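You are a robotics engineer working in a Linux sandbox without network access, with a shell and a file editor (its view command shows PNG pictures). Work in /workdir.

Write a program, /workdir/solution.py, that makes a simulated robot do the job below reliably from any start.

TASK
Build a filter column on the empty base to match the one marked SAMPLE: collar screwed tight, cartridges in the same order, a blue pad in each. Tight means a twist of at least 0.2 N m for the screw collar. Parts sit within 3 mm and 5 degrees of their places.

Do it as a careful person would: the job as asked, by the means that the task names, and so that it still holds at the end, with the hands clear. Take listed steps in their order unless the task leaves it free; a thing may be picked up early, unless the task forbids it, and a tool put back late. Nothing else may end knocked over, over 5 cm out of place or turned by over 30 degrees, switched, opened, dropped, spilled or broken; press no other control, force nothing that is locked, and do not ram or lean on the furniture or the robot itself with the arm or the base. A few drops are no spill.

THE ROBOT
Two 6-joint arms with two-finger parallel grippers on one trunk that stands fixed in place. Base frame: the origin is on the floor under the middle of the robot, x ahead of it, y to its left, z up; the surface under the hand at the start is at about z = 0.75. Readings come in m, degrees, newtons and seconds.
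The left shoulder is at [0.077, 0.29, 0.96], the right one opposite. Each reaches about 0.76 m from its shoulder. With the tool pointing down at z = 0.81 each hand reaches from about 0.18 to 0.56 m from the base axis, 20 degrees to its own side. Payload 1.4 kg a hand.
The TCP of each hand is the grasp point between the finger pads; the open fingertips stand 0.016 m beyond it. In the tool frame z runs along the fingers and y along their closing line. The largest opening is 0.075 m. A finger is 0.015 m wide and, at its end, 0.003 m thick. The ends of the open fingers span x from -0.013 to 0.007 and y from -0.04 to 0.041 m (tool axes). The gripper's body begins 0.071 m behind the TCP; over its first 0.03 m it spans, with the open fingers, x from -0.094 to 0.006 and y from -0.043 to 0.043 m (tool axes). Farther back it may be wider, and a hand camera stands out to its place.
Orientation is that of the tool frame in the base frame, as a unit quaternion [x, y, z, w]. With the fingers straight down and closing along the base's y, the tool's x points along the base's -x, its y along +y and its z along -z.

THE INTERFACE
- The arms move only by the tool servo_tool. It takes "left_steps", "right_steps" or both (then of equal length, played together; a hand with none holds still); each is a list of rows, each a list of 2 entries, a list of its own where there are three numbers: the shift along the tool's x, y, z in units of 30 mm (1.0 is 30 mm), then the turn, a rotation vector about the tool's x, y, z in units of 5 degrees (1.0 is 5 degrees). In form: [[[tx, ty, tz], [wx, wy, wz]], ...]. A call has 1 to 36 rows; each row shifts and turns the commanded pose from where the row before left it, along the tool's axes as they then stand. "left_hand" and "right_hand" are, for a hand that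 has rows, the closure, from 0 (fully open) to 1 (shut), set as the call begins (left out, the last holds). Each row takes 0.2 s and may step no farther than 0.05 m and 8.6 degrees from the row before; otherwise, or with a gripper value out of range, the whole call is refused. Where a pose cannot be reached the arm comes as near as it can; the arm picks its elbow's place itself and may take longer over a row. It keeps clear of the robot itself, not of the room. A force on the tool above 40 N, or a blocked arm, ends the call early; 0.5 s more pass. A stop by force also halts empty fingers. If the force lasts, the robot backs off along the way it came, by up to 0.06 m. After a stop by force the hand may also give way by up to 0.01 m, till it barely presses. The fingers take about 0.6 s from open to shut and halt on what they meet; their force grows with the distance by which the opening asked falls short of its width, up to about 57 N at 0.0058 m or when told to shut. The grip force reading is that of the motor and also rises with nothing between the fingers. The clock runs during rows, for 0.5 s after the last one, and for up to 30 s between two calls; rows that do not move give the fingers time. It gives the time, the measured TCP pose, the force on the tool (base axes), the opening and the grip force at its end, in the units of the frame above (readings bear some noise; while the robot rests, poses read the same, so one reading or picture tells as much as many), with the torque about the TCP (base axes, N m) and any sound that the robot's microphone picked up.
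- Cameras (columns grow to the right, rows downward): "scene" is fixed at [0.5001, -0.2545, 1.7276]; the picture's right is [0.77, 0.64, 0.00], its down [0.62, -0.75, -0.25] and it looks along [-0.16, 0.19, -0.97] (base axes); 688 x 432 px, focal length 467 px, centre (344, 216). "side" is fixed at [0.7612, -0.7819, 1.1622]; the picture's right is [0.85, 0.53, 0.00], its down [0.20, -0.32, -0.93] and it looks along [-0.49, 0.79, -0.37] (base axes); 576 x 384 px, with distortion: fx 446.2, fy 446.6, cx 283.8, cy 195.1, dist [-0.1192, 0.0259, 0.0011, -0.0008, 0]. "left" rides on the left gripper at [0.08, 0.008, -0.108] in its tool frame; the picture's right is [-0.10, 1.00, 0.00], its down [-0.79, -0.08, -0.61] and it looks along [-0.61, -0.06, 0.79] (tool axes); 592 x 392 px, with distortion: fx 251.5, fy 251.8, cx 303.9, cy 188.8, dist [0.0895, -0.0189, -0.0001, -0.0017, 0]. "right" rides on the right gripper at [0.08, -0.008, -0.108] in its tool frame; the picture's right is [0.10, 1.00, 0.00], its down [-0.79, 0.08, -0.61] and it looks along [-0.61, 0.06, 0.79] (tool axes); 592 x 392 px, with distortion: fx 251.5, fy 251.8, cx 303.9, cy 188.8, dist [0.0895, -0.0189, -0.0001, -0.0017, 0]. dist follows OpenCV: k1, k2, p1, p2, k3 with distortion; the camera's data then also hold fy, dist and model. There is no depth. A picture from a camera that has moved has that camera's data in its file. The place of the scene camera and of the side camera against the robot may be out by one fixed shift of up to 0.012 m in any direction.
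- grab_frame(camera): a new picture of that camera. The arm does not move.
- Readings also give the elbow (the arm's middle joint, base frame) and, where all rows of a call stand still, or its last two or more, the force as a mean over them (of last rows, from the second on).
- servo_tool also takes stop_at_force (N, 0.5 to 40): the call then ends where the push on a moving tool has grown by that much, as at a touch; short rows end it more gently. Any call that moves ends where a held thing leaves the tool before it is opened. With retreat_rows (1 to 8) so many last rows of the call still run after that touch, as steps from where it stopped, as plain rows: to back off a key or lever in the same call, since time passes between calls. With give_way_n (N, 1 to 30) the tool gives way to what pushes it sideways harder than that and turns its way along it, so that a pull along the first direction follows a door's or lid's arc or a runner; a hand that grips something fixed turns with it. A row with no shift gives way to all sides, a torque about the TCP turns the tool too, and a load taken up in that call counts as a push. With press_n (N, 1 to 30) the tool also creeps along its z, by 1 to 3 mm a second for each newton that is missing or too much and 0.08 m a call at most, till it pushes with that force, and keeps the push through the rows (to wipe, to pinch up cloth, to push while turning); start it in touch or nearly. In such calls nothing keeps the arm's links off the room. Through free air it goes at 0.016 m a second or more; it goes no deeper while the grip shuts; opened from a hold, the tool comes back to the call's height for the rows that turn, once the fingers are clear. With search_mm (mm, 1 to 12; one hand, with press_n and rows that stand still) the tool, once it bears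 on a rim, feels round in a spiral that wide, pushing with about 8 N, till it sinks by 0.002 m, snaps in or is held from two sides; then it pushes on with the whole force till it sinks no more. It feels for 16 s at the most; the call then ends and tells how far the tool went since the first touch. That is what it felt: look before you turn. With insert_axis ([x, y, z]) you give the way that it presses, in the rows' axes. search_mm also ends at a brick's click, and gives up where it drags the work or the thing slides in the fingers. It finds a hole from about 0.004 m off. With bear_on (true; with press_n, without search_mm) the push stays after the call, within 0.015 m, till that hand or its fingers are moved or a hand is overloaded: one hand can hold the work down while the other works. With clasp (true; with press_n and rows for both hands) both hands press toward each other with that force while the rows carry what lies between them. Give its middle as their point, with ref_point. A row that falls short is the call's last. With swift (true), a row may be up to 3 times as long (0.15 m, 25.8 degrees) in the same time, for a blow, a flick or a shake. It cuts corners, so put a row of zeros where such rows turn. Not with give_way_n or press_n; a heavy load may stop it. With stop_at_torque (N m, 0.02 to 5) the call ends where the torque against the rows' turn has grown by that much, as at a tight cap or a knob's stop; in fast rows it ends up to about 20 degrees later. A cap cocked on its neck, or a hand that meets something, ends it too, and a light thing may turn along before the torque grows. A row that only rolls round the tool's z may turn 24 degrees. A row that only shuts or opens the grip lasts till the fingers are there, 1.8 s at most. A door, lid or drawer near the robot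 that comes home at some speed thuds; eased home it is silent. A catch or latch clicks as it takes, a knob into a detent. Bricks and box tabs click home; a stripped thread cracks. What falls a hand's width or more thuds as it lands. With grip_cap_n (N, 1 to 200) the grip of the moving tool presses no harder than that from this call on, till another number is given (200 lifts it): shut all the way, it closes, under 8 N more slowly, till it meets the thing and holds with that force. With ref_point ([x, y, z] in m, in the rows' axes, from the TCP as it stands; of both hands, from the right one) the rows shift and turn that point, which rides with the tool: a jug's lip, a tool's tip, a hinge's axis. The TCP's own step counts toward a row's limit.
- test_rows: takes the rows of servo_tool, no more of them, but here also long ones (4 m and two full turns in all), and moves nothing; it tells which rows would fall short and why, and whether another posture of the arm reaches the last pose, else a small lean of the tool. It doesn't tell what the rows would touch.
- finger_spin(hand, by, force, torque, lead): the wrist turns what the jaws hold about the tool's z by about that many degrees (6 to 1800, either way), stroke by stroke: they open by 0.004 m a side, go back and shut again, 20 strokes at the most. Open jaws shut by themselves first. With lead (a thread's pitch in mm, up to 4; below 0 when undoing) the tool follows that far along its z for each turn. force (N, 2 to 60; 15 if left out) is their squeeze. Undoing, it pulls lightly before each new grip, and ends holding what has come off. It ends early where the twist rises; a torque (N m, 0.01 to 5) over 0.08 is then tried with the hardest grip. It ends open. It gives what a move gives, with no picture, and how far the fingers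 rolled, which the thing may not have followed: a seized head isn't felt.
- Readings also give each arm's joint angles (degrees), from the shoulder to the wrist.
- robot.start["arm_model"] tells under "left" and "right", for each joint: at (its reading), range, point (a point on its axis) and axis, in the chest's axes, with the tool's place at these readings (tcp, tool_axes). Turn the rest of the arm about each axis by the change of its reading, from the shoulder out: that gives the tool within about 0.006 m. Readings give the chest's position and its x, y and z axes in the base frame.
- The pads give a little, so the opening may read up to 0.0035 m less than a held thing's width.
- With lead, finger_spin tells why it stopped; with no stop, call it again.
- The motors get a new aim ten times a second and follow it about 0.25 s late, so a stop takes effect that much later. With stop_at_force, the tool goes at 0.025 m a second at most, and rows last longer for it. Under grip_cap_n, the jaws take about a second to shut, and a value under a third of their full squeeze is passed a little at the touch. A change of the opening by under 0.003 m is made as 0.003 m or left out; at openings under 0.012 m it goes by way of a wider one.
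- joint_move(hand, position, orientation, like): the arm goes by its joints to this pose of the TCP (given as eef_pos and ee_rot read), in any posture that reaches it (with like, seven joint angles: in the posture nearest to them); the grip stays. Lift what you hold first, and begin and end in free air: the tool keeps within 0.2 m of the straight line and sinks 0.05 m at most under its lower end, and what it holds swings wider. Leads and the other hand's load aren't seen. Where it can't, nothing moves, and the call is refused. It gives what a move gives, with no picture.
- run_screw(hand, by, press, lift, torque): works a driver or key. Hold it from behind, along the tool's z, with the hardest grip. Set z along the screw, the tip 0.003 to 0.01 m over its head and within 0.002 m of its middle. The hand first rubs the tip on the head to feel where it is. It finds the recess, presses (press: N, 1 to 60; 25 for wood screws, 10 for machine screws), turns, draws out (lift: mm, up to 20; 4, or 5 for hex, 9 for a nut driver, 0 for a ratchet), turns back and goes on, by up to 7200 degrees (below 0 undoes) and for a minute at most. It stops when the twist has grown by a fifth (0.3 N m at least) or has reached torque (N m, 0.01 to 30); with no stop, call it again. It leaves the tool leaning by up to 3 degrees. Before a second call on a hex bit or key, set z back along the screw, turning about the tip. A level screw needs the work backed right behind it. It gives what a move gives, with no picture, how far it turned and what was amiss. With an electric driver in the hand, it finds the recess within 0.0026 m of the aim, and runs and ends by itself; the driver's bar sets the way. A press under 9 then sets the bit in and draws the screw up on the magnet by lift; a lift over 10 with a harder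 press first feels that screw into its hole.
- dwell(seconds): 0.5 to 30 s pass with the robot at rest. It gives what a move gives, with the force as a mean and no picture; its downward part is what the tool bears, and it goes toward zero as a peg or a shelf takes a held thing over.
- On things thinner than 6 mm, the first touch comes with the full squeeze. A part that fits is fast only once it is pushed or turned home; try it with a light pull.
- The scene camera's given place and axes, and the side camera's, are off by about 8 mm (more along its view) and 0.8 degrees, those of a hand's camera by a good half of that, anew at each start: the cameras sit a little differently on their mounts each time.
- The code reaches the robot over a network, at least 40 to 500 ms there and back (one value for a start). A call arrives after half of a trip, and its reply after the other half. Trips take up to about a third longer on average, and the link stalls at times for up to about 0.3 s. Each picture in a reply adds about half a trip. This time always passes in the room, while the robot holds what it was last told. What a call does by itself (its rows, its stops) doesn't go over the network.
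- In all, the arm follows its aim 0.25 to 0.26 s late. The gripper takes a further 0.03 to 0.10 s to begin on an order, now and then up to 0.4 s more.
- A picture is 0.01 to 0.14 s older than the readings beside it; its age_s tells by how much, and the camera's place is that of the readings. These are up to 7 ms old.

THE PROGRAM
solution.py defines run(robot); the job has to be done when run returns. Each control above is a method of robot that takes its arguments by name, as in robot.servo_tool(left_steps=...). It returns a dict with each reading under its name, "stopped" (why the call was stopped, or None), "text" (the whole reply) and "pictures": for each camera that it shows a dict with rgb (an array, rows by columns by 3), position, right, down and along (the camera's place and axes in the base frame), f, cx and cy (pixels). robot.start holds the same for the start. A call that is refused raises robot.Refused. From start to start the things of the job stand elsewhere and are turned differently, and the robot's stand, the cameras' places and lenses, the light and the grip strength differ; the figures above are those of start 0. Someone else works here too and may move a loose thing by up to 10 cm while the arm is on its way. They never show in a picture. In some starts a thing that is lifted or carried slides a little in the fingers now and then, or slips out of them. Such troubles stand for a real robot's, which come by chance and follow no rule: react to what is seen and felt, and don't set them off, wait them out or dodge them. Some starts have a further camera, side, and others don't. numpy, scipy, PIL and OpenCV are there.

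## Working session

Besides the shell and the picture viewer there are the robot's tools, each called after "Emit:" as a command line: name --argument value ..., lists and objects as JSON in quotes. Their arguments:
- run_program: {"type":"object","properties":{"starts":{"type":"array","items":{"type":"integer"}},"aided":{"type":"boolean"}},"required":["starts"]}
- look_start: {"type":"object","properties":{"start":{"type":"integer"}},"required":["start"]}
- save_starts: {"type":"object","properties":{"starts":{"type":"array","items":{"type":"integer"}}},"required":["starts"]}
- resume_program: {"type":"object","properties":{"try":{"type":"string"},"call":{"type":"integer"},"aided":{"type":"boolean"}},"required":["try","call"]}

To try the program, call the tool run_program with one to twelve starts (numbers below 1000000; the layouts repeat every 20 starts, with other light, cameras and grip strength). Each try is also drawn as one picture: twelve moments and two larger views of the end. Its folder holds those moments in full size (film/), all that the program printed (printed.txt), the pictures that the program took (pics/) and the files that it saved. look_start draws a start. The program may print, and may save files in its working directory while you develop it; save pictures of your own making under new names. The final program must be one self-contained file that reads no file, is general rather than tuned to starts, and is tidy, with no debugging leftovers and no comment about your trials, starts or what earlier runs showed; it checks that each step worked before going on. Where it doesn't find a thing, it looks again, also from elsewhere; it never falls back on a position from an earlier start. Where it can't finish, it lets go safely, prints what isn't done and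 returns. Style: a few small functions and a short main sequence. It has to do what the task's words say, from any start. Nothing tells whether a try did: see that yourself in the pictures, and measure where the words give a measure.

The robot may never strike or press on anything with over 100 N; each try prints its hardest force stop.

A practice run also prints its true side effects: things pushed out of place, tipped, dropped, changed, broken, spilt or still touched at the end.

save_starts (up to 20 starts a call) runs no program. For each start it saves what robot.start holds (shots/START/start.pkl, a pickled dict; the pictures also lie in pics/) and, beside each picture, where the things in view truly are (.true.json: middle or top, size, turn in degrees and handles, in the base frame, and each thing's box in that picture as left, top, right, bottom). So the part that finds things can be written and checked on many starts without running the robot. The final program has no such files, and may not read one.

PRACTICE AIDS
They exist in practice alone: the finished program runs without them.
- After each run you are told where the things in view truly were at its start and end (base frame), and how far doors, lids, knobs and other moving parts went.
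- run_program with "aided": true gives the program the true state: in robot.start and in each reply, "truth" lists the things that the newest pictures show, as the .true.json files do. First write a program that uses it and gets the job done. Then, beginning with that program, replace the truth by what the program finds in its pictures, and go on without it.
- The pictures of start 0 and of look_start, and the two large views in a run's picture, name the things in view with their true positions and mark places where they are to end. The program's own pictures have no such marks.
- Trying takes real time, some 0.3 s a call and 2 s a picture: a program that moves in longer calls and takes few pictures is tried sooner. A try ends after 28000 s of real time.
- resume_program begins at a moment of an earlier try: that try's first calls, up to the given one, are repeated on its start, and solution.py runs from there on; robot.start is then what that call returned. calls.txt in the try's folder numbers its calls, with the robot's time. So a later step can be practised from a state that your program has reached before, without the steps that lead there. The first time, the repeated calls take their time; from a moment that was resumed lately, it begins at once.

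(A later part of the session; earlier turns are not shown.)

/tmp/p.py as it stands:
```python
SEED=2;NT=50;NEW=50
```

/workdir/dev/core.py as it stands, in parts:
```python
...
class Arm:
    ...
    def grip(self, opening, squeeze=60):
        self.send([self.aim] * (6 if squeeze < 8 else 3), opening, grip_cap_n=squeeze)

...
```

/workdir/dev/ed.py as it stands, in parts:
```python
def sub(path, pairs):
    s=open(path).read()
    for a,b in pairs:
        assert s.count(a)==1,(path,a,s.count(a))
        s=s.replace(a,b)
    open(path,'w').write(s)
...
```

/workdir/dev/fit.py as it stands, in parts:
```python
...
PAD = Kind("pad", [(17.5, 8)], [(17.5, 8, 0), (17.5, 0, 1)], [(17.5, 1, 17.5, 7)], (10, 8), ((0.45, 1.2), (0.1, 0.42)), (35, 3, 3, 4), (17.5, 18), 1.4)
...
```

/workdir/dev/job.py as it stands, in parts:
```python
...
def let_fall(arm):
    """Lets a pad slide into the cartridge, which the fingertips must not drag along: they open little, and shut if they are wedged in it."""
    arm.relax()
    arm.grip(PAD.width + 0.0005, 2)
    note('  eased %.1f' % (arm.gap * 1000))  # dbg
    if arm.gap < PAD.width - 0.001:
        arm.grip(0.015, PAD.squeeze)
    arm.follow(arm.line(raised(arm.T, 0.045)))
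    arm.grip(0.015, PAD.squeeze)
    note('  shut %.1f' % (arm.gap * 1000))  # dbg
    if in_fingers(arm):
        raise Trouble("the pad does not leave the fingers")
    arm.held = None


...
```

```bash
cd /workdir/dev; sed -n 330,604p core.py; cat plan.py
```

```text
            points.append(T[..., :3, :3] @ point + T[..., :3, 3])
            twist, angle = np.zeros((4, 4)), (q[..., i] - self.home[i])[..., None, None]
            twist[:3, :3], twist[:3, 3] = cross_matrix(axis), np.cross(point, axis)
            T = T @ (np.eye(4) + np.sin(angle) * twist + (1 - np.cos(angle)) * twist @ twist)
        T, axes, points = T @ self.tool, np.stack(axes, -2), np.stack(points, -2)
        jacobian = np.concatenate([np.cross(axes, T[..., None, :3, 3] - points), axes], -1)
        return T, np.swapaxes(jacobian, -1, -2), points

    def inverse(self, T, q):
        """Joint angles for the poses T, and whether they reach them."""
        q, weight = np.broadcast_to(q, T.shape[:-2] + (6,)), np.array([1, 1, 1, 0.2, 0.2, 0.2])
        for _ in range(20):
            reached, jacobian, _ = self.forward(q)
            error, jacobian = offset(T, reached) * weight, jacobian * weight[:, None]
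            if np.abs(error).max() < 1e-6:
                break
            across = np.swapaxes(jacobian, -1, -2)
            step = np.linalg.solve(across @ jacobian + 1e-5 * np.eye(6), across @ error[..., None])[..., 0]
            q = np.clip(q + step / np.maximum(1, np.abs(step).max(-1, keepdims=True) / 0.4), *self.limits)
        return q, np.abs(error).max(-1) < 2e-4

    # the calibrated model

    @property
    def errors(self):
        return self.calibration.x[self.calibration.slot[self.name]].reshape(5, 6)

    def foot(self):
        return self.rest @ nudged(pose(position=self.points[0]), self.errors[1]) @ pose(position=-self.points[0])

    def weight_torque(self, q):
        T, jacobian, p = self.forward(q)
        masses = ((1.4, (p[..., 1, :] + p[..., 2, :]) / 2, 2), (1.0, (p[..., 2, :] + p[..., 3, :]) / 2, 3),
                  (0.7, p[..., 4, :], 4), (0.9, (T @ [-0.044, 0, -0.11, 1])[..., :3], 6))
        axes = np.swapaxes(jacobian[..., 3:, :], -1, -2)
        return sum((np.cross(at[..., None, :] - p, -9.81 * kg * UP) * axes).sum(-1) * (np.arange(6) < carriers)
                   for kg, at, carriers in masses)

    def friction(self, q):
        """How far each joint's aim has to lead it before it moves."""
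        return np.radians([0.35, 0.55, 1.25, 1.05, 0.72, 0.72] + np.abs(self.weight_torque(q)) * [0, 0.095, 0, 0, 0, 0])

    def bend(self, q, drive):
        """True angles less read ones; drive is the way each joint was last pushed."""
        return self.errors[0] + self.errors[2] * self.weight_torque(q) + self.errors[3] * drive

    @property
    def drive(self):
        return np.tanh(2 * (self.aim - self.reading) / self.friction(self.reading))

    @property
    def q(self):
        return self.reading + self.bend(self.reading, self.drive)

    def pose_at(self, q):
        return self.foot() @ self.forward(q)[0]

    def joints_for(self, T, q=None):
        if q is None:
            wrist = (T @ [-0.044, 0, -0.22, 1])[..., :3] - self.points[0]
            q = np.zeros(T.shape[:-2] + (6,)) + np.radians([0, -10, 80, 50, 90, 0])
            q[..., 0] = np.arctan2(wrist[..., 1], wrist[..., 0]) * np.sign(self.axes[0, 2])
        return self.inverse(np.linalg.inv(self.foot()) @ T, q)

    @property
    def T(self):
        return self.pose_at(self.q)

    @property
    def middle(self):
        """Where along the closing line the camera sees the things that the fingers have centred."""
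        return np.median(self.middles) if self.middles else 0.0

    @property
    def lens(self):
        """The camera's true pose in the tool frame."""
        return nudged(self.mount, self.errors[4])

    def camera_pose(self, view):
        """The expected pose of the camera that took the view, and its derivatives by this arm's errors."""
        reading = self.inverse(view.given @ np.linalg.inv(self.mount), self.reading)[0]
        tool, jacobian, _ = self.forward(reading + self.bend(reading, self.drive))
        T = self.foot() @ tool @ self.lens

        def lever(origin):
            return np.block([[np.eye(3), cross_matrix(origin - T[:3, 3])], [np.zeros((3, 3)), np.eye(3)]])

        joints = lever((self.foot() @ tool)[:3, 3]) @ np.kron(np.eye(2), self.foot()[:3, :3]) @ jacobian
        return T, np.hstack([joints, lever(self.points[0]), joints * self.weight_torque(reading), joints * self.drive,
                             np.kron(np.eye(2), (self.foot() @ tool)[:3, :3])])

    # the controls

    def take(self, reply):
        self.reply = reply
        T = pose(Rotation.from_quat(reply[self.name + "_ee_rot"]).as_matrix(), reply[self.name + "_eef_pos"])
        angles = np.radians(reply[self.name + "_joint angles"])[self.JOINTS]
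        reached, slope, _ = self.forward(angles)
        weight = np.array([20, 20, 20, 1, 1, 1])
        self.reading = angles + np.linalg.solve(slope.T * weight @ slope + np.eye(6), slope.T * weight @ offset(T, reached))
        self.gap = reply[self.name + "_finger_gap"]

    def rows(self, aims):
        T = self.forward(np.vstack([self.aim, aims]))[0]
        steps = np.linalg.inv(T[:-1]) @ T[1:]
        return np.stack([steps[:, :3, 3] / 0.03, np.degrees(turn_of(steps[:, :3, :3])) / 5], 1).tolist()

    def strides(self, path):
        """The steps of a path in units of a brisk row."""
        T = self.forward(path)[0]
        steps = offset(T[1:], T[:-1])
        return np.max([np.linalg.norm(steps[:, :3], axis=1) / 0.035, np.linalg.norm(steps[:, 3:], axis=1) / 0.1,
                       np.abs(np.diff(path, axis=0)).max(1) / 0.1], 0)

    def send(self, aims, opening=None, **options):
        """Plays motor aims as rows; returns why it stopped early, if it did."""
        if opening is not None:
            options[self.name + "_hand"] = float(np.clip(1 - opening / 0.075, 0, 1))
        ends = np.vstack([self.aim, aims])
        counts = np.ceil(self.strides(ends) / 1.25 + 1e-9).astype(int)
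        aims = np.vstack([np.linspace(a, b, count + 1)[1:] for a, b, count in zip(ends, ends[1:], counts)])
        for first in range(0, len(aims), 36):
            part = aims[first:first + 36]
            try:
                self.take(self.robot.servo_tool(**{self.name + "_steps": self.rows(part)}, **options))
            except self.robot.Refused as refusal:
                return str(refusal)
            self.aim = part[-1]
            if self.reply["stopped"]:
                self.aim, self.strain = self.reading, np.zeros(6)
                return self.reply["stopped"]
        return None

    def insist(self, aims, opening=None, **options):
        stopped = self.send(aims, opening, **options)
        if stopped:
            raise Trouble(f"the {self.name} arm was stopped: {stopped}")

    def sync(self):
        """Sets the robot's aim to where the arm is. Rows alone let it drift from the aim that is kept here."""
        T, like = self.forward(self.reading)[0], np.insert(np.degrees(self.reading), 2, 0)
        aim, turned = self.reading, Rotation.from_matrix(T[:3, :3]).as_quat()
        try:
            self.take(self.robot.joint_move(hand=self.name, position=T[:3, 3].tolist(), orientation=turned.tolist(), like=like.tolist()))
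        except self.robot.Refused:
            note('  sync refused')  # dbg
            return
        note('  sync', np.degrees(self.reading - aim), self.reply['stopped']) if np.abs(self.reading - aim).max() > 0.005 else 0  # dbg
        self.aim, self.strain = aim, np.zeros(6)

    def aims_for(self, path, share=0.9):
        """Motor aims for a path of true angles: each joint is led by as much as its friction holds it back."""
        path, anchor, leads = np.asarray(path), self.q, []
        friction = self.friction(path)
        lead = np.clip(self.aim - self.strain - self.reading, -0.7 * friction[0], 0.7 * friction[0])
        for q, band in zip(path, friction):
            moved = np.abs(q - anchor) > np.radians(0.04)
            lead, anchor = np.where(moved, np.sign(q - anchor) * share * band, lead), np.where(moved, q, anchor)
            leads.append(lead)
        return path - self.bend(path, np.tanh(2 * np.array(leads) / friction)) + leads

    def paced(self, curve):
        """Rows along a finely sampled curve of joint vectors."""
        gone = np.r_[0, np.cumsum(self.strides(curve))]
        return np.stack([np.interp(gone[-1] * eased(int(1.5 * gone[-1]) + 3), gone, joint) for joint in curve.T], 1)

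    def sweep(self, goal):
        """A path that is straight in joint space."""
        return self.paced(np.linspace(self.q, goal, 20))

    def through(self, poses):
        """The path that takes the tool through these poses."""
        path, reached = self.joints_for(np.array(poses), self.q)
        if not reached.all():
            raise Trouble(f"the {self.name} arm cannot reach there")
        return path

    def line(self, T, step=0.006):
        """A path that takes the tool straight to T."""
        here = self.T
        change = offset(T, here)
        count = int(max(np.linalg.norm(change[:3]) / step, np.linalg.norm(change[3:]) / (4 * step))) + 3
        return self.through([nudged(here, change * share) for share in eased(count)])

    def follow(self, path, opening=None):
        self.insist(self.aims_for(path), opening)

    def jacobian_at(self, point, q):
        """How a point of the tool and the tool's turn follow the joints."""
        T, jacobian, _ = self.forward(q)
        lever = cross_matrix(T[..., :3, :3] @ point)
        return np.concatenate([jacobian[..., :3, :] - lever @ jacobian[..., 3:, :], jacobian[..., 3:, :]], -2)

    def wrist_step(self, T, point):
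        """The wrist's share of the way that takes a point of the tool to where it is at T; the shoulder does the rest."""
        error = np.r_[apply(T, point) - apply(self.T, point), offset(T, self.T)[3:]]
        slope = self.jacobian_at(point, self.q)[:, [1, 3, 4, 5]]
        weight, cost = 1 / np.array([0.0002] * 3 + [0.03] * 3), 1 / np.radians([90, 3, 2, 1])
        step = np.linalg.solve(slope.T * weight ** 2 @ slope + np.diag(cost ** 2), slope.T * weight ** 2 @ error)
        return step[1:], np.linalg.norm(error[:2] - slope[:2, 0] * error[2] / slope[2, 0])

    def kick(self, step, boost):
        """Turns the wrist joints by a small step. A brief overshoot of the aim does that without their sticking and jumping."""
        size = np.abs(step)
        kick = np.sign(step) * np.minimum(self.DEAD + boost + np.minimum(2 * size, size + 0.02), 0.07) * (size > 0.001)
        rest, band = self.reading.copy(), 0.7 * self.friction(self.reading)[1]
        rest[1] += np.clip(self.aim[1] - rest[1], -band, band)
        self.insist([rest + np.r_[0, 0, 0, kick], rest + np.r_[0, 0, 0, step]])

    def lift(self, height, point):
        """Raises or lowers the shoulder's aim by that much at the point, and lets the other joints rest."""
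        step = height / self.jacobian_at(point, self.q)[2, 1]
        way, aim = np.sign(step), self.reading.copy()
        aim[1] += step + way * max(way * (self.aim[1] - aim[1]), 0.75 * self.friction(aim)[1])
        self.insist(np.linspace(self.aim, aim, 3 + int(abs(height) / 0.004))[1:])

    def descend(self, T, point, depth=0.0, slack=0.0005, touch=0.002):
        """Takes a point of the tool down to where it is at T, and on by depth, or till it bears on something.

        Above the height touch the wrist keeps it within slack of its way. Returns how high over its place it ends.
        """
        def height(q=None):
            return (apply(self.pose_at(self.q if q is None else q), point) - apply(T, point))[2]

        if height() < 0.005 and self.wrist_step(T, point)[1] > 2 * slack:
            self.lift(0.008 - height(), point)
        kicks, boost, free, gliding, heights = 0, np.zeros(3), self.q, self.friction(self.reading)[1], []
        for _ in range(60):
            before, (step, miss) = self.q, self.wrist_step(T, point)
            if height() > touch and miss > slack * (1 + kicks / 10):
                self.kick(step, boost)
                boost = np.where((np.abs(step) > 0.002) & ((self.q - before)[3:] * step < 0.3 * step ** 2), boost + 0.004, 0.5 * boost)
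                kicks, free = kicks + 1, self.q
                continue
            given_way = height() - height(np.r_[free[0], before[1], free[2:]])
            straining = self.aim[1] - self.reading[1] - gliding
            note('   d', round(height() * 1000, 1), round(miss * 1000, 1), round(given_way * 1000, 1), np.degrees(self.aim - self.reading)[1].round(2), kicks)  # dbg
            bearing = max(given_way / 0.002, straining / np.radians(1.1))
            heights.append(height())
            stalled = len(heights) > 6 and heights[-7] - heights[-1] < 0.001
            if height() < 0.0007 - depth or bearing > (1 if height() < 0.003 else 1.8) or stalled:
                break
            self.lift(-np.clip(0.6 * (height() + depth), 0.0015, 0.0025 if height() < 0.008 else 0.004), point)
            if self.q[1] - before[1] > 0.003:
                gliding = self.aim[1] - self.reading[1]
            free = self.q if height() > 0.003 else free
        return height()

    def press(self, path, point, force, share=0.8):
        """Follows a path while a point of the tool comes to bear down with force, or with what the wrist stands. Returns that."""
        aims = self.aims_for(path, share)
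        give = -self.jacobian_at(point, np.asarray(path))[:, 2] / self.STIFFNESS
        force = min(force, np.radians(8) / np.abs(give).max())
        ramp = np.minimum(np.arange(1, len(aims) + 1) / 4, 1)[:, None]
        strain = ramp * give * force + (1 - ramp) * self.strain
        self.strain = strain[-1]
        self.insist(aims + strain)
        return force

    def relax(self):
        self.strain = np.zeros(6)
        self.insist(np.linspace(self.aim, self.reading, 3 + int(np.abs(self.aim - self.reading).max() / 0.04))[1:])

    def grip(self, opening, squeeze=60):
        self.send([self.aim] * (6 if squeeze < 8 else 3), opening, grip_cap_n=squeeze)

    def look(self):
        view = View(self.robot.grab_frame(camera=self.name)["pictures"][self.name])
        self.mounts.append(np.linalg.inv(self.forward(self.reading)[0]) @ view.given)
        self.mount = nudged(self.mount, np.median(offset(np.array(self.mounts), self.mount), 0))
        self.rest = np.eye(4)
        view.located = self.calibration.locate(self, view)
        self.rest = view.T @ np.linalg.inv(self.camera_pose(view)[0])
        view.tool = view.T @ np.linalg.inv(self.lens)
        return view
from find import *

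# ---------------------------------------------------------------- keeping clear

OPEN = 0.075
PARK = np.radians([-50, -10, 125, 45, 90, 0])
YAWS, PITCHES = np.arange(-170, 171, 10), np.arange(15, 56, 5)
# Points on the hand camera's line of sight to the fingertips, in the tool frame.
SIGHT = np.linspace([0.02, 0, -0.005, 0], [0.065, 0, -0.08, 0], 5)


def hand_shape(opening):
    """Balls (x, y, z, radius) that cover the fingers, the gripper's body and its camera, in the tool frame."""
    finger = [(7, 3, 16), (-5, 3, 16), (8, 7, 0), (-18, 7, 0), (8, 12, -20), (-37, 12, -20), (8, 22, -42),
              (-30, 22, -42), (-62, 22, -42), (8, 38, -62), (-45, 38, -62), (-100, 38, -60)]
    balls = [(x, side * (500 * opening + y), z, 0) for x, thickness, z in finger for y in (0, thickness) for side in (-1, 1)]
    balls += [(x, y, -82, 22) for x in (-14, -76) for y in (-24, 24)] + [(-44, 0, -125, 50), (-44, 0, -175, 48)]
    balls += [(45, 0, -122, 8)] + [(88, y, -120, 16) for y in (-20, 20)]
    return np.array(balls) / 1000


def shape_of(arm):
    """Balls that cover the hand and what it holds."""
    if arm.held is None:
        return hand_shape(arm.gap)
    points = np.vstack([circle(arm.held.kind.radius, z, 8) for z in (0, arm.held.kind.height)])
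    return np.vstack([hand_shape(arm.gap), np.c_[apply(arm.hold, points), np.zeros(16)]])


def distance_from(things, points):
    """How far each point lies outside the nearest of the things."""
    distance = np.full(points.shape[:-1], np.inf)
    for thing in things:
        radial = np.hypot(points[..., 0] - thing.position[0], points[..., 1] - thing.position[1])
        for radius, top in thing.kind.solids:
            beside, above = radial - radius, points[..., 2] - thing.position[2] - top
            distance = np.minimum(distance, np.where((beside > 0) & (above > 0), np.hypot(beside, above), np.maximum(beside, above)))
    return distance


def clearance(arm, q, balls, things, dip=0.0):
    """For each joint vector, the least distance of the balls and the forearm from the things, the table, the
    robot's stand and the space high over the table's far side. The fingers may come nearer to the table by dip."""
    T, _, joints = arm.forward(q)
    share = np.linspace(0, 1, 6)[:, None]
    forearm = joints[..., 2:3, :] * share + joints[..., 3:4, :] * (1 - share)
    points = apply(arm.foot(), np.concatenate([apply(T, balls[:, :3]), forearm, joints[..., 4:5, :]], -2))
    x, z, radii = points[..., 0], points[..., 2], np.r_[balls[:, 3], [0.042] * 7]
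    distance = np.minimum(np.maximum(x - 0.17, z - 0.925), np.maximum(z - TABLE + dip * (radii == 0), 0.25 - x))
    return (np.min([distance, np.maximum(0.62 - x, 1.22 - z), distance_from(things, points)], 0) - radii).min(-1)


def upright(arm, q):
    """Whether what the hand holds stands about upright at these joint vectors."""
    return (arm.forward(q)[0] @ arm.hold)[..., 2, 2] > 0.88 if arm.held else np.ones(q.shape[:-1], bool)


def curve_between(arm, start, goal, things):
    """A smooth curve in joint space that keeps clear of the things, or None."""
    balls, random = shape_of(arm), np.random.default_rng(0)
    ends = clearance(arm, np.array([start, goal]), balls, things)
    t = np.linspace(0, 1, 201)[:, None]
    blend = np.hstack([(1 - t) ** 3, 3 * t * (1 - t) ** 2, 3 * t * t * (1 - t), t ** 3])
    for margin, count in ((0.05, 80), (0.03, 300), (0.015, 600)):
        bends = random.normal(size=(count, 2, 6)) * np.linspace(0, 0.8, count)[:, None, None] * [1, 1, 1, 0.3, 0.3, 0.3]
        bends[..., 3] -= bends[..., 1] + bends[..., 2]
        bends[::2, 1] = bends[::2, 0]
        for bend in bends:
            handles = np.linspace(start, goal, 4)
            handles[1:3] = np.clip(handles[1:3] + bend, arm.limits[0] + 0.03, arm.limits[1] - 0.03)
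            q = blend[::5] @ handles
            places = arm.forward(q)[0][:, :3, 3]
            gone = [np.linalg.norm(places - places[end], axis=1) for end in (0, -1)]
            needed = np.minimum(margin, np.minimum(ends[0] + 8 * margin * gone[0], ends[1] + 8 * margin * gone[1]) - 0.003)
            if upright(arm, q).all() and (clearance(arm, q, balls, things) > needed).all():
                return blend @ handles
    return None


def way_out(arm, q, things):
    """Small steps in joint space that lead from q to where there is more room."""
    balls, random, steps = shape_of(arm), np.random.default_rng(0), [q]
    for _ in range(40):
        near = np.clip(steps[-1] + random.normal(size=(100, 6)) * 0.006, *arm.limits)
        room = np.where(upright(arm, near), clearance(arm, near, balls, things), -1)
        steps.append(near[room.argmax()])
        if room.max() > 0.04:
            break
    return np.array(steps)


def route(arm, goal, things):
    """A path in joint space to goal that keeps clear of the things and keeps a held part about upright."""
    curve = curve_between(arm, arm.q, goal, things)
    if curve is not None:
        return arm.paced(curve)
    out, back = way_out(arm, arm.q, things), way_out(arm, goal, things)[::-1]
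    curve = curve_between(arm, out[-1], back[0], things)
    if curve is None:
        raise Trouble(f"the {arm.name} arm has no clear way")
    return np.vstack([out[1:], arm.paced(curve), back[1:]])


# ---------------------------------------------------------------- choosing how to stand the hand

def hold_of(kind, pitch):
    """The pose in the tool frame of an upright part that is gripped at this pitch."""
    axes, lean = tool_axes(0, pitch).T, np.radians(pitch)
    height = kind.tips + kind.overlap * np.cos(lean) + 0.005 * np.sin(lean)
    return pose(axes, [0.002, 0, 0.016 - kind.overlap] - height * axes[:, 2])


def pitch_of(hold):
    return np.degrees(np.arctan2(-hold[0, 2], -hold[2, 2]))


def tool_at(hold, position, yaw):
    """The tool's pose that stands the held part upright at position, with the hand heading toward yaw."""
    return pose(turn(np.radians([0, 0, yaw])), position) @ np.linalg.inv(hold)


def opening_for(kind):
    return min(OPEN, kind.width + (0.016 if kind is PAD else 0.025))


def stance_costs(arm, holds, position, opening, things, rises=(0,)):
    """For each hold and yaw, how awkward it is to have the part at position and at the rises above; inf if impossible."""
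    T = np.array([[tool_at(hold, position, yaw) for yaw in YAWS] for hold in holds])
    cost, q = np.zeros(T.shape[:2]), None
    for rise in rises:
        q, reached = arm.joints_for(pose(position=rise * UP) @ T, q)
        _, _, elbow, nod, swing, roll = np.moveaxis(np.degrees(q), -1, 0)
        spare = np.min([0.65 * (elbow - 34), 86 - np.abs(nod), 72 - np.abs(swing - 90), 112 - np.abs(roll), 165 - elbow], 0)
        room = clearance(arm, q, hand_shape(opening), things, dip=0.03)
        awkward = np.maximum(1 - spare / 15, 0) ** 2 * 4 + np.maximum(1 - room / 0.022, 0) ** 2 * 8
        awkward += ((swing - 90) / 60) ** 2 + (roll / 90) ** 2
        cost = np.maximum(cost, np.where(reached & (spare > 0) & (room > 0.003), awkward, np.inf))
    q = arm.joints_for(pose(position=0.015 * UP) @ T, q)[0]
    return cost + 4 * np.clip(1 - clearance(arm, q, SIGHT, things, dip=0.03) / 0.015, 0, 1)


def best_carry(arms, kind, source, target, things):
    """The cost, the arm, the hold and the yaw for taking a part from source to target."""
    holds, choices = [hold_of(kind, pitch) for pitch in PITCHES], []
    others = [thing for thing in things if np.linalg.norm(thing.position - source) > 0.001]
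    around_target = [thing for thing in others if apart(thing.position, target) > 0.001]
    for rank, arm in enumerate(arms):
        taking = stance_costs(arm, holds, source, opening_for(kind), others, (0, 0.05))
        setting = stance_costs(arm, holds, target, opening_for(kind), around_target, (0, 0.04))
        cost = taking + (1.5 * setting.min(1) + (PITCHES / 35) ** 2)[:, None] + rank
        i, j = np.unravel_index(cost.argmin(), cost.shape)
        choices.append((cost[i, j], arm, holds[i], YAWS[j]))
    return min(choices, key=lambda choice: choice[0])


def vantage(arm, point, things, yaw=None, pitch=15, distances=(0.21, 0.27), rise=20):
    """A pose of the tool from which the hand's camera sees point beyond the fingers, rise degrees off the picture's middle."""
    sight = np.array([0, -np.sin(np.radians(rise)), np.cos(np.radians(rise))])
    holds = [pose(tool_axes(0, lean).T, apply(arm.lens, distance * sight)) for distance in distances for lean in PITCHES]
    cost = stance_costs(arm, holds, point, OPEN, things) + 0.5 * np.repeat(np.arange(len(distances)), len(PITCHES))[:, None]
    cost += np.tile(np.abs(PITCHES - pitch) / 8, len(distances))[:, None] + (0 if yaw is None else np.abs(YAWS - yaw) / 25)
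    eyes = np.array([[apply(tool_at(hold, point, heading), arm.lens[:3, 3]) for heading in YAWS] for hold in holds])
    others = [thing for thing in things if apart(thing.position, point) > 0.001]
    cost += 10 * np.clip(1 - distance_from(others, np.linspace(point, eyes, 20)).min(0) / 0.025, 0, 1)
    i, j = np.unravel_index(cost.argmin(), cost.shape)
    if np.isinf(cost[i, j]):
        raise Trouble(f"the {arm.name} hand has no place to look from")
    return tool_at(holds[i], point, YAWS[j])
```

```bash
cd /workdir/dev; cat m44.py; python m44.py 050_start307 /tmp/a.png 405 421; cat ../runs/050_start307/printed.txt | tail; sed -n 1,141p fit.py
```

```text
import sys,cv2,numpy as np,glob
run=sys.argv[1]; out=sys.argv[2]; ids=sys.argv[3:]
ims=[]
for i in ids:
    f=glob.glob(f'/workdir/runs/{run}/pics/{int(i):03d}_*.png')[0]
    im=cv2.imread(f); im=cv2.resize(im,(592,392)) if im.shape[1]!=592 else im
    cv2.putText(im,f.split('/')[-1],(5,20),0,0.6,(0,255,255),2); ims.append(im)
while len(ims)%3: ims.append(ims[0]*0)
cv2.imwrite(out,np.vstack([np.hstack(ims[i:i+3]) for i in range(0,len(ims),3)]))
Mishap: the cartridge is not where it was.
0 new 45 tip -5.9 side 1.5 score 1.31 [-1.2  0.4  0. ]
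1 new 25 tip -2.6 side -1.0 score 1.46 [ 0.2 -0.2  0. ]
2 new 45 tip -2.9 side -1.8 score 1.33 [-0.1 -0.4  0. ]
3 new 35 tip -0.6 side 0.6 score 0.49 [-0.9 -0.9  0. ]
Stopped, because test over. Not done: its pad, the black cartridge, its pad, the yellow cartridge, its pad, the white cartridge, its pad, the hopper, the cover.
from core import *

# ---------------------------------------------------------------- the round parts

class Kind:
    """The shape and colour of a round part. Lengths are in mm from the middle of its underside.

    solids: the cylinders (radius, top) that cover it.
    rings: its circular edges (radius, height, the side that shows: 1 near, -1 far, 0 both).
    walls: its straight flanks (radius, height, radius, height).
    face, tint: a circle (radius, height) on it, and the least and most brightness and blueness there.
    grip: width, height of the fingertips, length of finger that overlaps, squeeze (N).
    foot: the radius of its underside, and how deep that enters the part below.
    least: the score from which its outline counts as seen by a hand's camera.
    share: how much of the face has to show that tint.
    """

    def __init__(self, name, solids, rings, walls, face, tint, grip=None, foot=(0, 0), least=0.8, share=0.75):
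        self.name, self.rings, self.walls, self.face, self.tint = name, rings, walls, face, tint
        self.least, self.share = least, share
        self.blue = tint[1][0] > 0
        self.solids, (self.foot, self.sink) = np.array(solids) / 1000, np.array(foot) / 1000
        self.radius, self.height = self.solids.max(0)
        if grip:
            self.width, self.tips, self.overlap = np.array(grip[:3]) / 1000
            self.squeeze = grip[3]


BLUE, WHITE = ((0.2, 0.9), (0.2, 0.7)), ((0.75, 2.0), (-0.07, 0.09))
COLLAR = Kind("collar", [(29, 14), (21, 22)],
              [(20.7, 21.7, 0), (18.3, 21.4, -1), (28.6, 13.8, 0), (29, 1, 1), (11.5, 14, 1), (11.5, 11, -1), (21, 14, 1), (18.2, 14, -1)],
              [(29, 1, 29, 13)], (25, 14), BLUE, (58, 3, 6, 50), (29, 6), 1.35)
CARTRIDGE = Kind("cartridge", [(21, 44)],
                 [(20.7, 43.6, 0), (18.8, 43.6, 0), (21, 13.7, 1), (20.7, 8, 1), (17.8, 0.3, 1), (16.8, 26, -1)],
                 [(21, 9, 21, 43), (21, 8.5, 21, 13.5), (17.8, 1, 17.8, 5)], (5, 26), ((0.0, 1.2), (-0.16, 0.07)), (42, 16, 12, 40), (17.8, 8))
PAD = Kind("pad", [(17.5, 8)], [(17.5, 8, 0), (17.5, 0, 1)], [(17.5, 1, 17.5, 7)], (10, 8), ((0.45, 1.2), (0.1, 0.42)), (35, 3, 3, 4), (17.5, 18), 1.4)
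HOPPER = Kind("hopper", [(29, 38)], [(28.8, 37.7, 0), (27, 37.7, 0), (17.8, 0.3, 1)],
              [(29, 26, 29, 37), (20.7, 9, 28.5, 23.5)], (23, 36), ((0.1, 0.9), (0.2, 0.7)), (58, 21, 9, 25), (17.8, 8), 1.8)
COVER = Kind("cover", [(29, 9), (8, 24)], [(28.8, 8.5, -1), (29, 6, 1), (7.3, 23.8, 0), (7.5, 9, 1)],
             [(7.5, 10, 7.5, 23)], (17, 9), WHITE, (15, 12, 6, 30), (26.5, 6), 0.95)
STACK = [(COLLAR, 46), (CARTRIDGE, 60), (CARTRIDGE, 96), (CARTRIDGE, 132), (CARTRIDGE, 168), (HOPPER, 204), (COVER, 236)]


def column_of(count):
    """The base with the lowest count parts of the stack on it."""
    solids, rings, walls = [(52, 10), (26, 56)], [(50.7, 10, 0), (51.8, 8.5, 1), (52, 1.5, 1), (25.3, 10, 0)], [(25.4, 12, 25.4, 46)]
    if not count:
        rings += [(26, 49, 1), (26, 53, 1), (25, 56.3, -1)]
    for level, (kind, z) in enumerate(STACK[:count], 1):
        solids += [(1000 * radius, 1000 * top + z) for radius, top in kind.solids]
        rings += [(r, h + z, side if level == count else 1) for r, h, side in kind.rings if level == count or r > 20]
        walls += [(r0, z0 + z, r1, z1 + z) for r0, z0, r1, z1 in kind.walls]
    return Kind("column", solids, rings, walls, (39, 10), ((0.3, 1.6), (-0.08, 0.12)), share=0.5 - 0.05 * count)


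SAMPLE = column_of(len(STACK))
SAMPLE.solids[0] = 0.056, 0.045


class Thing:
    def __init__(self, kind, position):
        self.kind, self.T = kind, pose(position=position)
        self.colour, self.score, self.seen_from, self.doubts = None, 0, np.inf, 0

    @property
    def found(self):
        return np.isfinite(self.position).all()

    @property
    def position(self):
        return self.T[:3, 3]

    def hulls(self, margin=0.003):
        """Sets of points whose hulls together cover the thing."""
        return [apply(self.T, np.vstack([circle(radius + margin, z) for z in (max(top - 0.05, 0), top)])) for radius, top in self.kind.solids]


def circle(radius, height, count=12):
    angle = np.arange(count) * 2 * np.pi / count
    return np.c_[radius * np.cos(angle), radius * np.sin(angle), np.full(count, height)]


def outline(kind, eye):
    """Points on the outline of a part as seen from eye, and the outline's direction there, in the part's frame."""
    points, along = [], []
    for radius, height, side in kind.rings:
        openness = 1 if side > 0 else np.clip(3 * abs(eye[2] - height / 1000) / np.linalg.norm(eye), 0.25, 1)
        out = circle(1, 0, int(3 * radius * openness))
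        out = out[side * (out @ eye - radius / 1000) >= 0]
        points.append((out * radius + height * UP) / 1000)
        along.append(np.cross(UP, out))
    for r0, z0, r1, z1 in kind.walls:
        spread = np.arccos(np.clip((r0 + (1000 * eye[2] - z0) * (r1 - r0) / (z1 - z0)) / (1000 * np.hypot(*eye[:2])), -1, 1))
        count = int((z1 - z0) / 2 * min(3 * np.hypot(*eye[:2]) / np.linalg.norm(eye), 1) + 1) * (0 < spread < np.pi)
        for angle in np.arctan2(eye[1], eye[0]) + np.array([-spread, spread]):
            out = np.array([np.cos(angle), np.sin(angle), 0])
            ends = (out * r0 + z0 * UP) / 1000, (out * r1 + z1 * UP) / 1000
            points.append(np.linspace(*ends, count))
            along.append(np.tile(ends[1] - ends[0], (count, 1)))
    along = np.vstack(along)
    return np.vstack(points), along / np.linalg.norm(along, axis=1, keepdims=True)


def edge_field(rgb, blur):
    """How clearly an edge runs through each pixel, as a vector at twice the angle of its normal."""
    image = cv2.GaussianBlur(np.log(rgb.astype(np.float32) + 20), (0, 0), blur)
    grey = image.mean(2, keepdims=True)
    field = 0
    for channels, floor in ((grey, 0.02), (image - grey, 0.015)):
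        gx, gy = (cv2.Scharr(channels, -1, *d, scale=1 / 32).reshape(channels.shape) for d in ((1, 0), (0, 1)))
        xx, yy, xy = (gx * gx).sum(2), (gy * gy).sum(2), (gx * gy).sum(2)
        field = field + np.dstack([xx - yy, 2 * xy]) / (cv2.GaussianBlur(xx + yy, (0, 0), 2.5 * blur) + (floor / blur) ** 2)[..., None]
    return field


def outline_scores(view, kind, T, changes, blur):
    """How well the picture's edges follow the part's outline, for each small change of its pose T."""
    if blur not in view.edges:
        view.edges[blur] = edge_field(view.rgb, blur)
    points, along = outline(kind, apply(np.linalg.inv(T), view.T[:3, 3]))
    points, along = points @ T[:3, :3].T, along @ T[:3, :3].T
    way = view.project(T[:3, 3] + points + 0.001 * along) - view.project(T[:3, 3] + points)
    double = 2 * np.arctan2(way[:, 1], way[:, 0])
    moved = T[:3, 3] + changes[:, None, :3] + points @ np.swapaxes(turn(changes[:, 3:]), 1, 2)
    pixels = view.project(moved)
    field, shown = sample(view.edges[blur], pixels), sample(view.shown, pixels)
    return -(shown * (field[..., 0] * np.cos(double) + field[..., 1] * np.sin(double))).sum(1) / np.maximum(shown.sum(1), 0.5 * len(points))


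def fit_outline(views, kind, T, spread, pull=0.0):
    """The pose near T whose outline fits the views best, and its score. The rows of spread span the freedom."""
    random, spread = np.random.default_rng(0), np.asarray(spread)
    best, shape = np.zeros(len(spread)), np.eye(len(spread))
    for count, blur in [(1500, 1.6), (400, 1.6)] + [(250, 0.8)] * 6:
        tries = np.vstack([best, best + random.normal(size=(count, len(best))) @ shape.T])
        score = np.mean([outline_scores(view, kind, nudged(T, best @ spread), (tries - best) @ spread, blur) for view in views], 0)
        order = np.argsort(pull * (tries ** 2).sum(1) - score)[:12]
        best, value = tries[order[0]], score[order[0]]
        near = tries[order] - best
        shape = np.linalg.cholesky(near.T @ near / 12 + 0.04 * shape @ shape.T)
    return nudged(T, best @ spread), value
```

View /tmp/a.png

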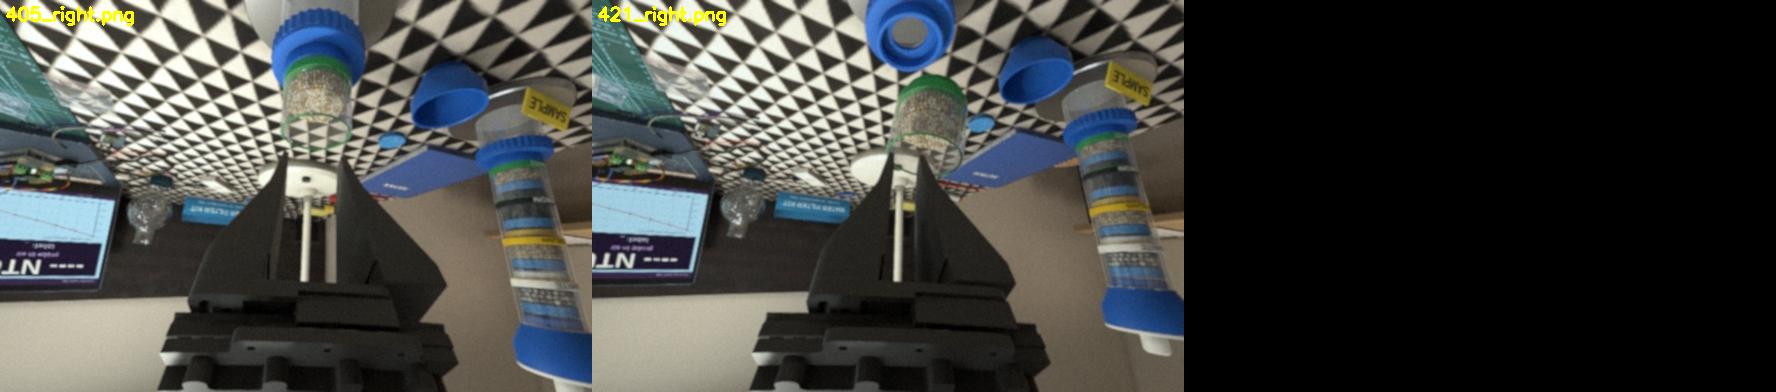

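```bash
cd /workdir/dev; python3 - <<'P'
from ed import sub
sub('job.py','''    if arm.gap < PAD.width - 0.001:
        arm.grip(0.015, PAD.squeeze)
    arm.follow''','''    arm.grip(0.015 if arm.gap < PAD.width - 0.001 else arm.gap - 0.0035, PAD.squeeze)
    arm.follow''')
sub('job.py','''Lets a pad slide into the cartridge, which the fingertips must not drag along: they open little, and shut if they are wedged in it.''','''Lets a pad slide into the cartridge. Lest the fingertips drag that along, they open little and draw in again before they rise.''')
P
grep -n -A12 "def let_fall" job.py; echo "SEED=2;NT=40;NEW=50" > /tmp/p.py; RES="'047_start307',289" ./mk.sh core.py fit.py find.py plan.py act.py harness.py job.py inject3.py /tmp/p.py
```

```text
125:def let_fall(arm):
126-    """Lets a pad slide into the cartridge, which the fingertips must not drag along: they open little, and shut if they are wedged in it."""
127-    arm.relax()
128-    arm.grip(PAD.width + 0.0005, 2)
129-    note('  eased %.1f' % (arm.gap * 1000))  # dbg
130-    if arm.gap < PAD.width - 0.001:
131-        arm.grip(0.015, PAD.squeeze)
132-    arm.follow(arm.line(raised(arm.T, 0.045)))
133-    arm.grip(0.015, PAD.squeeze)
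134-    note('  shut %.1f' % (arm.gap * 1000))  # dbg
135-    if in_fingers(arm):
136-        raise Trouble("the pad does not leave the fingers")
137-    arm.held = None
Traceback (most recent call last):
  File "<stdin>", line 2, in <module>
TypeError: sub() takes 2 positional arguments but 3 were given
```

Emit:
resume_program --try "047_start307" --call 289

```text
start 307: the program ran to its end; ended at 1401 s after 588 calls; force stops 0; side effects: none; picture: runs/051_start307/film.png
truly, at the start (base frame, m): column base middle [0.527, -0.135, 0.778], turned -167.0 degrees; quartz cartridge middle [0.423, -0.24, 0.772], turned -174.0 degrees; strainer pad middle [0.4, 0.001, 0.754], turned 75.0 degrees; carbon cartridge middle [0.365, -0.331, 0.772], turned 15.0 degrees; strainer pad middle [0.645, 0.042, 0.754], turned -161.0 degrees; porcelain cartridge middle [0.507, -0.243, 0.772], turned -173.0 degrees; strainer pad middle [0.38, 0.201, 0.754], turned -139.0 degrees; granite cartridge middle [0.406, -0.442, 0.772], turned -75.0 degrees; strainer pad middle [0.384, 0.118, 0.754], turned -98.0 degrees; filling hopper middle [0.537, 0.001, 0.769], turned -4.0 degrees; dust cover middle [0.458, -0.337, 0.762], turned 22.0 degrees; screw collar middle [0.396, -0.137, 0.761], turned -45.0 degrees; sample column middle [0.545, 0.105, 0.88], turned -90.0 degrees
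truly, at the end (base frame, m): column base middle [0.526, -0.136, 0.778], turned -169.0 degrees; quartz cartridge middle [0.522, -0.132, 0.834], turned -148.0 degrees; strainer pad middle [0.4, 0.001, 0.754], turned 75.0 degrees; carbon cartridge middle [0.365, -0.331, 0.772], turned 15.0 degrees; strainer pad middle [0.645, 0.042, 0.754], turned -161.0 degrees; porcelain cartridge middle [0.507, -0.243, 0.772], turned -173.0 degrees; strainer pad middle [0.38, 0.201, 0.754], turned -139.0 degrees; granite cartridge middle [0.406, -0.442, 0.772], turned -75.0 degrees; strainer pad middle [0.384, 0.118, 0.754], turned -98.0 degrees; filling hopper middle [0.537, 0.001, 0.769], turned -4.0 degrees; dust cover middle [0.458, -0.337, 0.762], turned 22.0 degrees; screw collar middle [0.526, -0.136, 0.807], turned 128.0 degrees
truly, parts that move: lamp button slides from 0 (shut) to 3 (open) mm: -0 at the start, -0 to -0 on the way, -0 at the end
Mishap: the cartridge is not where it was.
0 new 45 tip 0.7 side 2.9 score 1.28 [-0.  0.  0.]
1 new 25 tip -4.6 side -0.1 score 1.41 [0.2 0.4 0. ]
2 new 45 tip -1.9 side -2.2 score 1.31 [-0.5 -0.9  0. ]
3 new 35 tip -0.6 side 0.4 score 1.43 [-0.6  0.5  0. ]
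4 new 25 tip -2.5 side -0.6 score 1.42 [ 0.1 -0.4  0. ]
5 new 35 tip 0.1 side -0.8 score 1.45 [ 0.2 -0.8  0. ]
6 new 15 tip 0.8 side 0.8 score 1.45 [0.4 0.2 0. ]
7 new 35 tip -0.5 side -1.6 score 1.44 [-0.3  0.1  0. ]
8 new 25 tip -0.2 side 1.1 score 1.45 [-0.3 -0.1  0. ]
9 new 25 tip -1.3 side -1.1 score 1.42 [0.2 0.3 0. ]
10 new 45 tip -0.3 side 1.2 score 1.26 [-0.7 -1.   0. ]
11 new 45 tip -1.8 side -1.8 score 1.31 [-0.3 -0.1  0. ]
12 new 45 tip -0.2 side 0.4 score 1.23 [ 0.  -0.1  0. ]
13 new 15 tip -0.6 side 1.0 score 1.41 [0.2 0.2 0. ]
14 new 25 tip -1.3 side 0.6 score 1.35 [-0.3  0.6  0. ]
15 new 25 tip 0.3 side 0.0 score 1.41 [ 0.9 -0.9  0. ]
16 new 25 tip -0.1 side 1.3 score 1.43 [ 0.5 -0.1  0. ]
17 new 45 tip -2.5 side 0.1 score 1.27 [-1.2  0.2  0. ]
18 new 35 tip -0.4 side -0.6 score 1.40 [-0.6 -0.9  0. ]
19 new 25 tip -1.6 side -1.6 score 1.35 [0.6 0.6 0. ]
20 new 35 tip -0.3 side 1.5 score 1.34 [ 0.6 -0.4  0. ]
21 new 35 tip -1.5 side -0.9 score 1.39 [-0.4 -0.2  0. ]
22 new 35 tip 0.2 side 1.3 score 1.32 [-0.5 -0.3  0. ]
23 new 45 tip -1.7 side -1.5 score 1.19 [-0.6 -0.2  0. ]
24 new 45 tip -1.1 side 0.3 score 1.10 [-0.3 -0.   0. ]
25 new 15 tip -3.7 side -1.5 score 1.43 [0.1 0.1 0. ]
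26 new 45 tip -1.6 side -0.9 score 1.03 [1.2 0.8 0. ]
27 new 45 tip -0.9 side 1.2 score 0.56 [-4.4 -3.7  0. ]
Stopped, because test over. Not done: its pad, the black cartridge, its pad, the yellow cartridge, its pad, the white cartridge, its pad, the hopper, the cover.
```

```bash
cd /workdir/dev; cat ed.py; grep "eased" ../runs/051_start307/notes.txt | awk '{printf "%s ", $3}'; echo; ls ../runs/051_start307/pics | tail -12
```

```text
def sub(path, pairs):
    s=open(path).read()
    for a,b in pairs:
        assert s.count(a)==1,(path,a,s.count(a))
        s=s.replace(a,b)
    open(path,'w').write(s)
def between(path,a,b,new):
    s=open(path).read(); i=s.index(a); j=s.index(b,i) if b else len(s); open(path,'w').write(s[:i]+new+s[j:])
35.3 30.4 31.4 31.7 31.4 35.3 35.3 35.3 35.3 35.3 35.3 32.0 36.0 36.0 30.4 35.3 35.3 31.0 36.0 36.0 36.0 36.0 36.0 30.7 35.6 29.4 35.6 31.0 
863_right.json
863_right.png
872_right.json
872_right.png
875_right.json
875_right.png
899_right.json
899_right.png
902_right.json
902_right.png
931_right.json
931_right.png
```

```bash
cd /workdir/dev; python m44.py 051_start307 /tmp/a.png 863 872 875 899 902 931; tail -40 ../runs/051_start307/notes.txt
```

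```text
[803]    refind True 0.6
[803]   top cartridge 1.38 [-1.19 -0.58  0.  ]
[805]    d -2.9 1.9 0.0 1.15 2
[806]    d -6.7 1.7 -3.3 1.39 2
[808]   eased 29.4
[811]   shut 14.5
[812]    refind True 0.2
[815]    refind True 0.5
[815]   top cartridge 1.03 [0.31 0.02 0.  ]
[819]    d 12.5 0.6 0.0 0.96 4
[821]    d 10.9 0.5 0.0 1.02 5
[824]    d 7.7 0.7 0.0 1.02 7
[826]    d 6.1 0.4 0.0 1.02 8
[828]    d 3.7 0.6 0.0 1.02 9
[830]    d 2.7 0.7 0.0 1.02 10
[831]    d 0.0 2.3 -2.1 1.28 10
[832]    d -2.2 3.7 -4.3 1.58 10
[833]    d -4.6 4.3 -5.0 1.56 10
[835]   eased 35.6
[837]   shut 13.5
[838]    refind True -0.9
[841]    refind True -0.1
[841]   top cartridge 1.08 [0.84 0.71 0.  ]
[843]    d 16.1 0.2 0.0 0.94 2
[845]    d 14.8 0.4 0.0 1.02 3
[848]    d 11.5 0.7 0.0 0.97 5
[851]    d 10.3 0.2 0.0 1.0 7
[853]    d 8.4 0.5 0.0 1.04 8
[855]    d 7.5 0.4 0.0 1.0 9
[859]    d 4.9 0.8 0.0 0.96 12
[860]    d 3.9 0.9 0.0 1.36 12
[861]    d 0.7 2.2 -1.6 1.47 12
[862]    d -1.9 2.7 -2.6 1.59 12
[863]    d -3.9 3.2 -3.7 1.65 12
[865]   eased 31.0
[868]   shut 13.5
[869]    refind True -1.4
[869] FAILURE test over
[877] done 1400.9
[877] cpu 73
```

View /tmp/a.png

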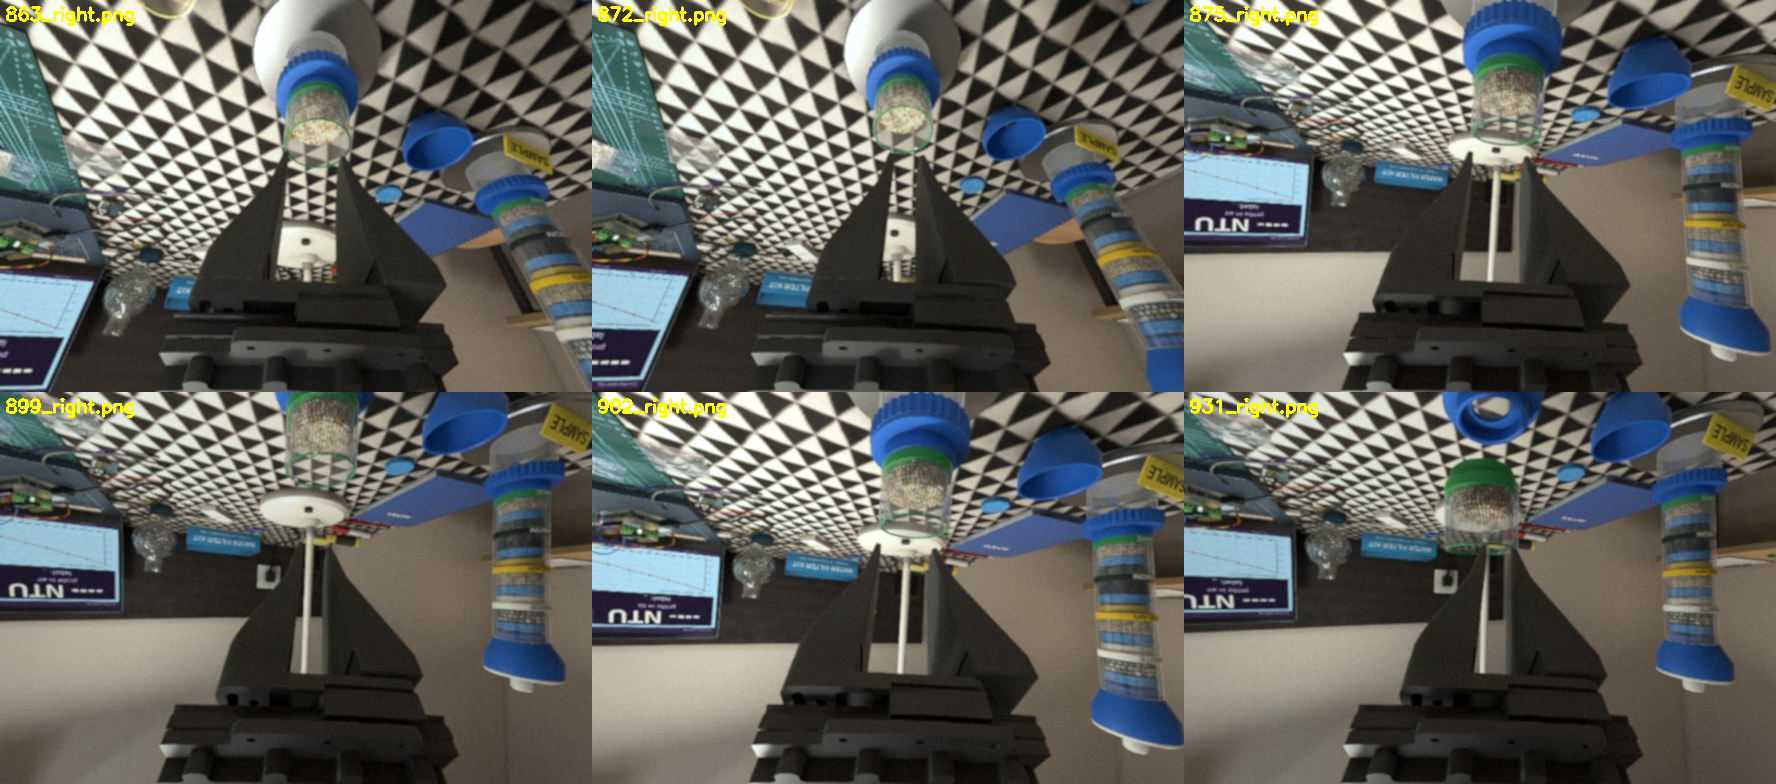

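```bash
cd /workdir/dev; python3 - <<'P'
from ed import sub
sub('job.py',[('''    if arm.gap < PAD.width - 0.001:
        arm.grip(0.015, PAD.squeeze)
    arm.follow''','''    arm.grip(0.015 if arm.gap < PAD.width - 0.001 else arm.gap - 0.0035, PAD.squeeze)
    arm.follow'''),
('''Lets a pad slide into the cartridge, which the fingertips must not drag along: they open little, and shut if they are wedged in it.''','''Lets a pad slide into the cartridge. Lest the fingertips drag that along, they open little and draw in again before they rise.''')])
P
grep -n -A12 "def let_fall" job.py; unset RES; ./mk.sh core.py fit.py find.py plan.py act.py harness.py job.py; tail -3 ../solution.py
```

```text
125:def let_fall(arm):
126-    """Lets a pad slide into the cartridge. Lest the fingertips drag that along, they open little and draw in again before they rise."""
127-    arm.relax()
128-    arm.grip(PAD.width + 0.0005, 2)
129-    note('  eased %.1f' % (arm.gap * 1000))  # dbg
130-    arm.grip(0.015 if arm.gap < PAD.width - 0.001 else arm.gap - 0.0035, PAD.squeeze)
131-    arm.follow(arm.line(raised(arm.T, 0.045)))
132-    arm.grip(0.015, PAD.squeeze)
133-    note('  shut %.1f' % (arm.gap * 1000))  # dbg
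134-    if in_fingers(arm):
135-        raise Trouble("the pad does not leave the fingers")
136-    arm.held = None
137-
    with suppress(Failure):
        persist(bench, withdraw)
    note('done', bench.arms[0].reply['t'])  # dbg
```

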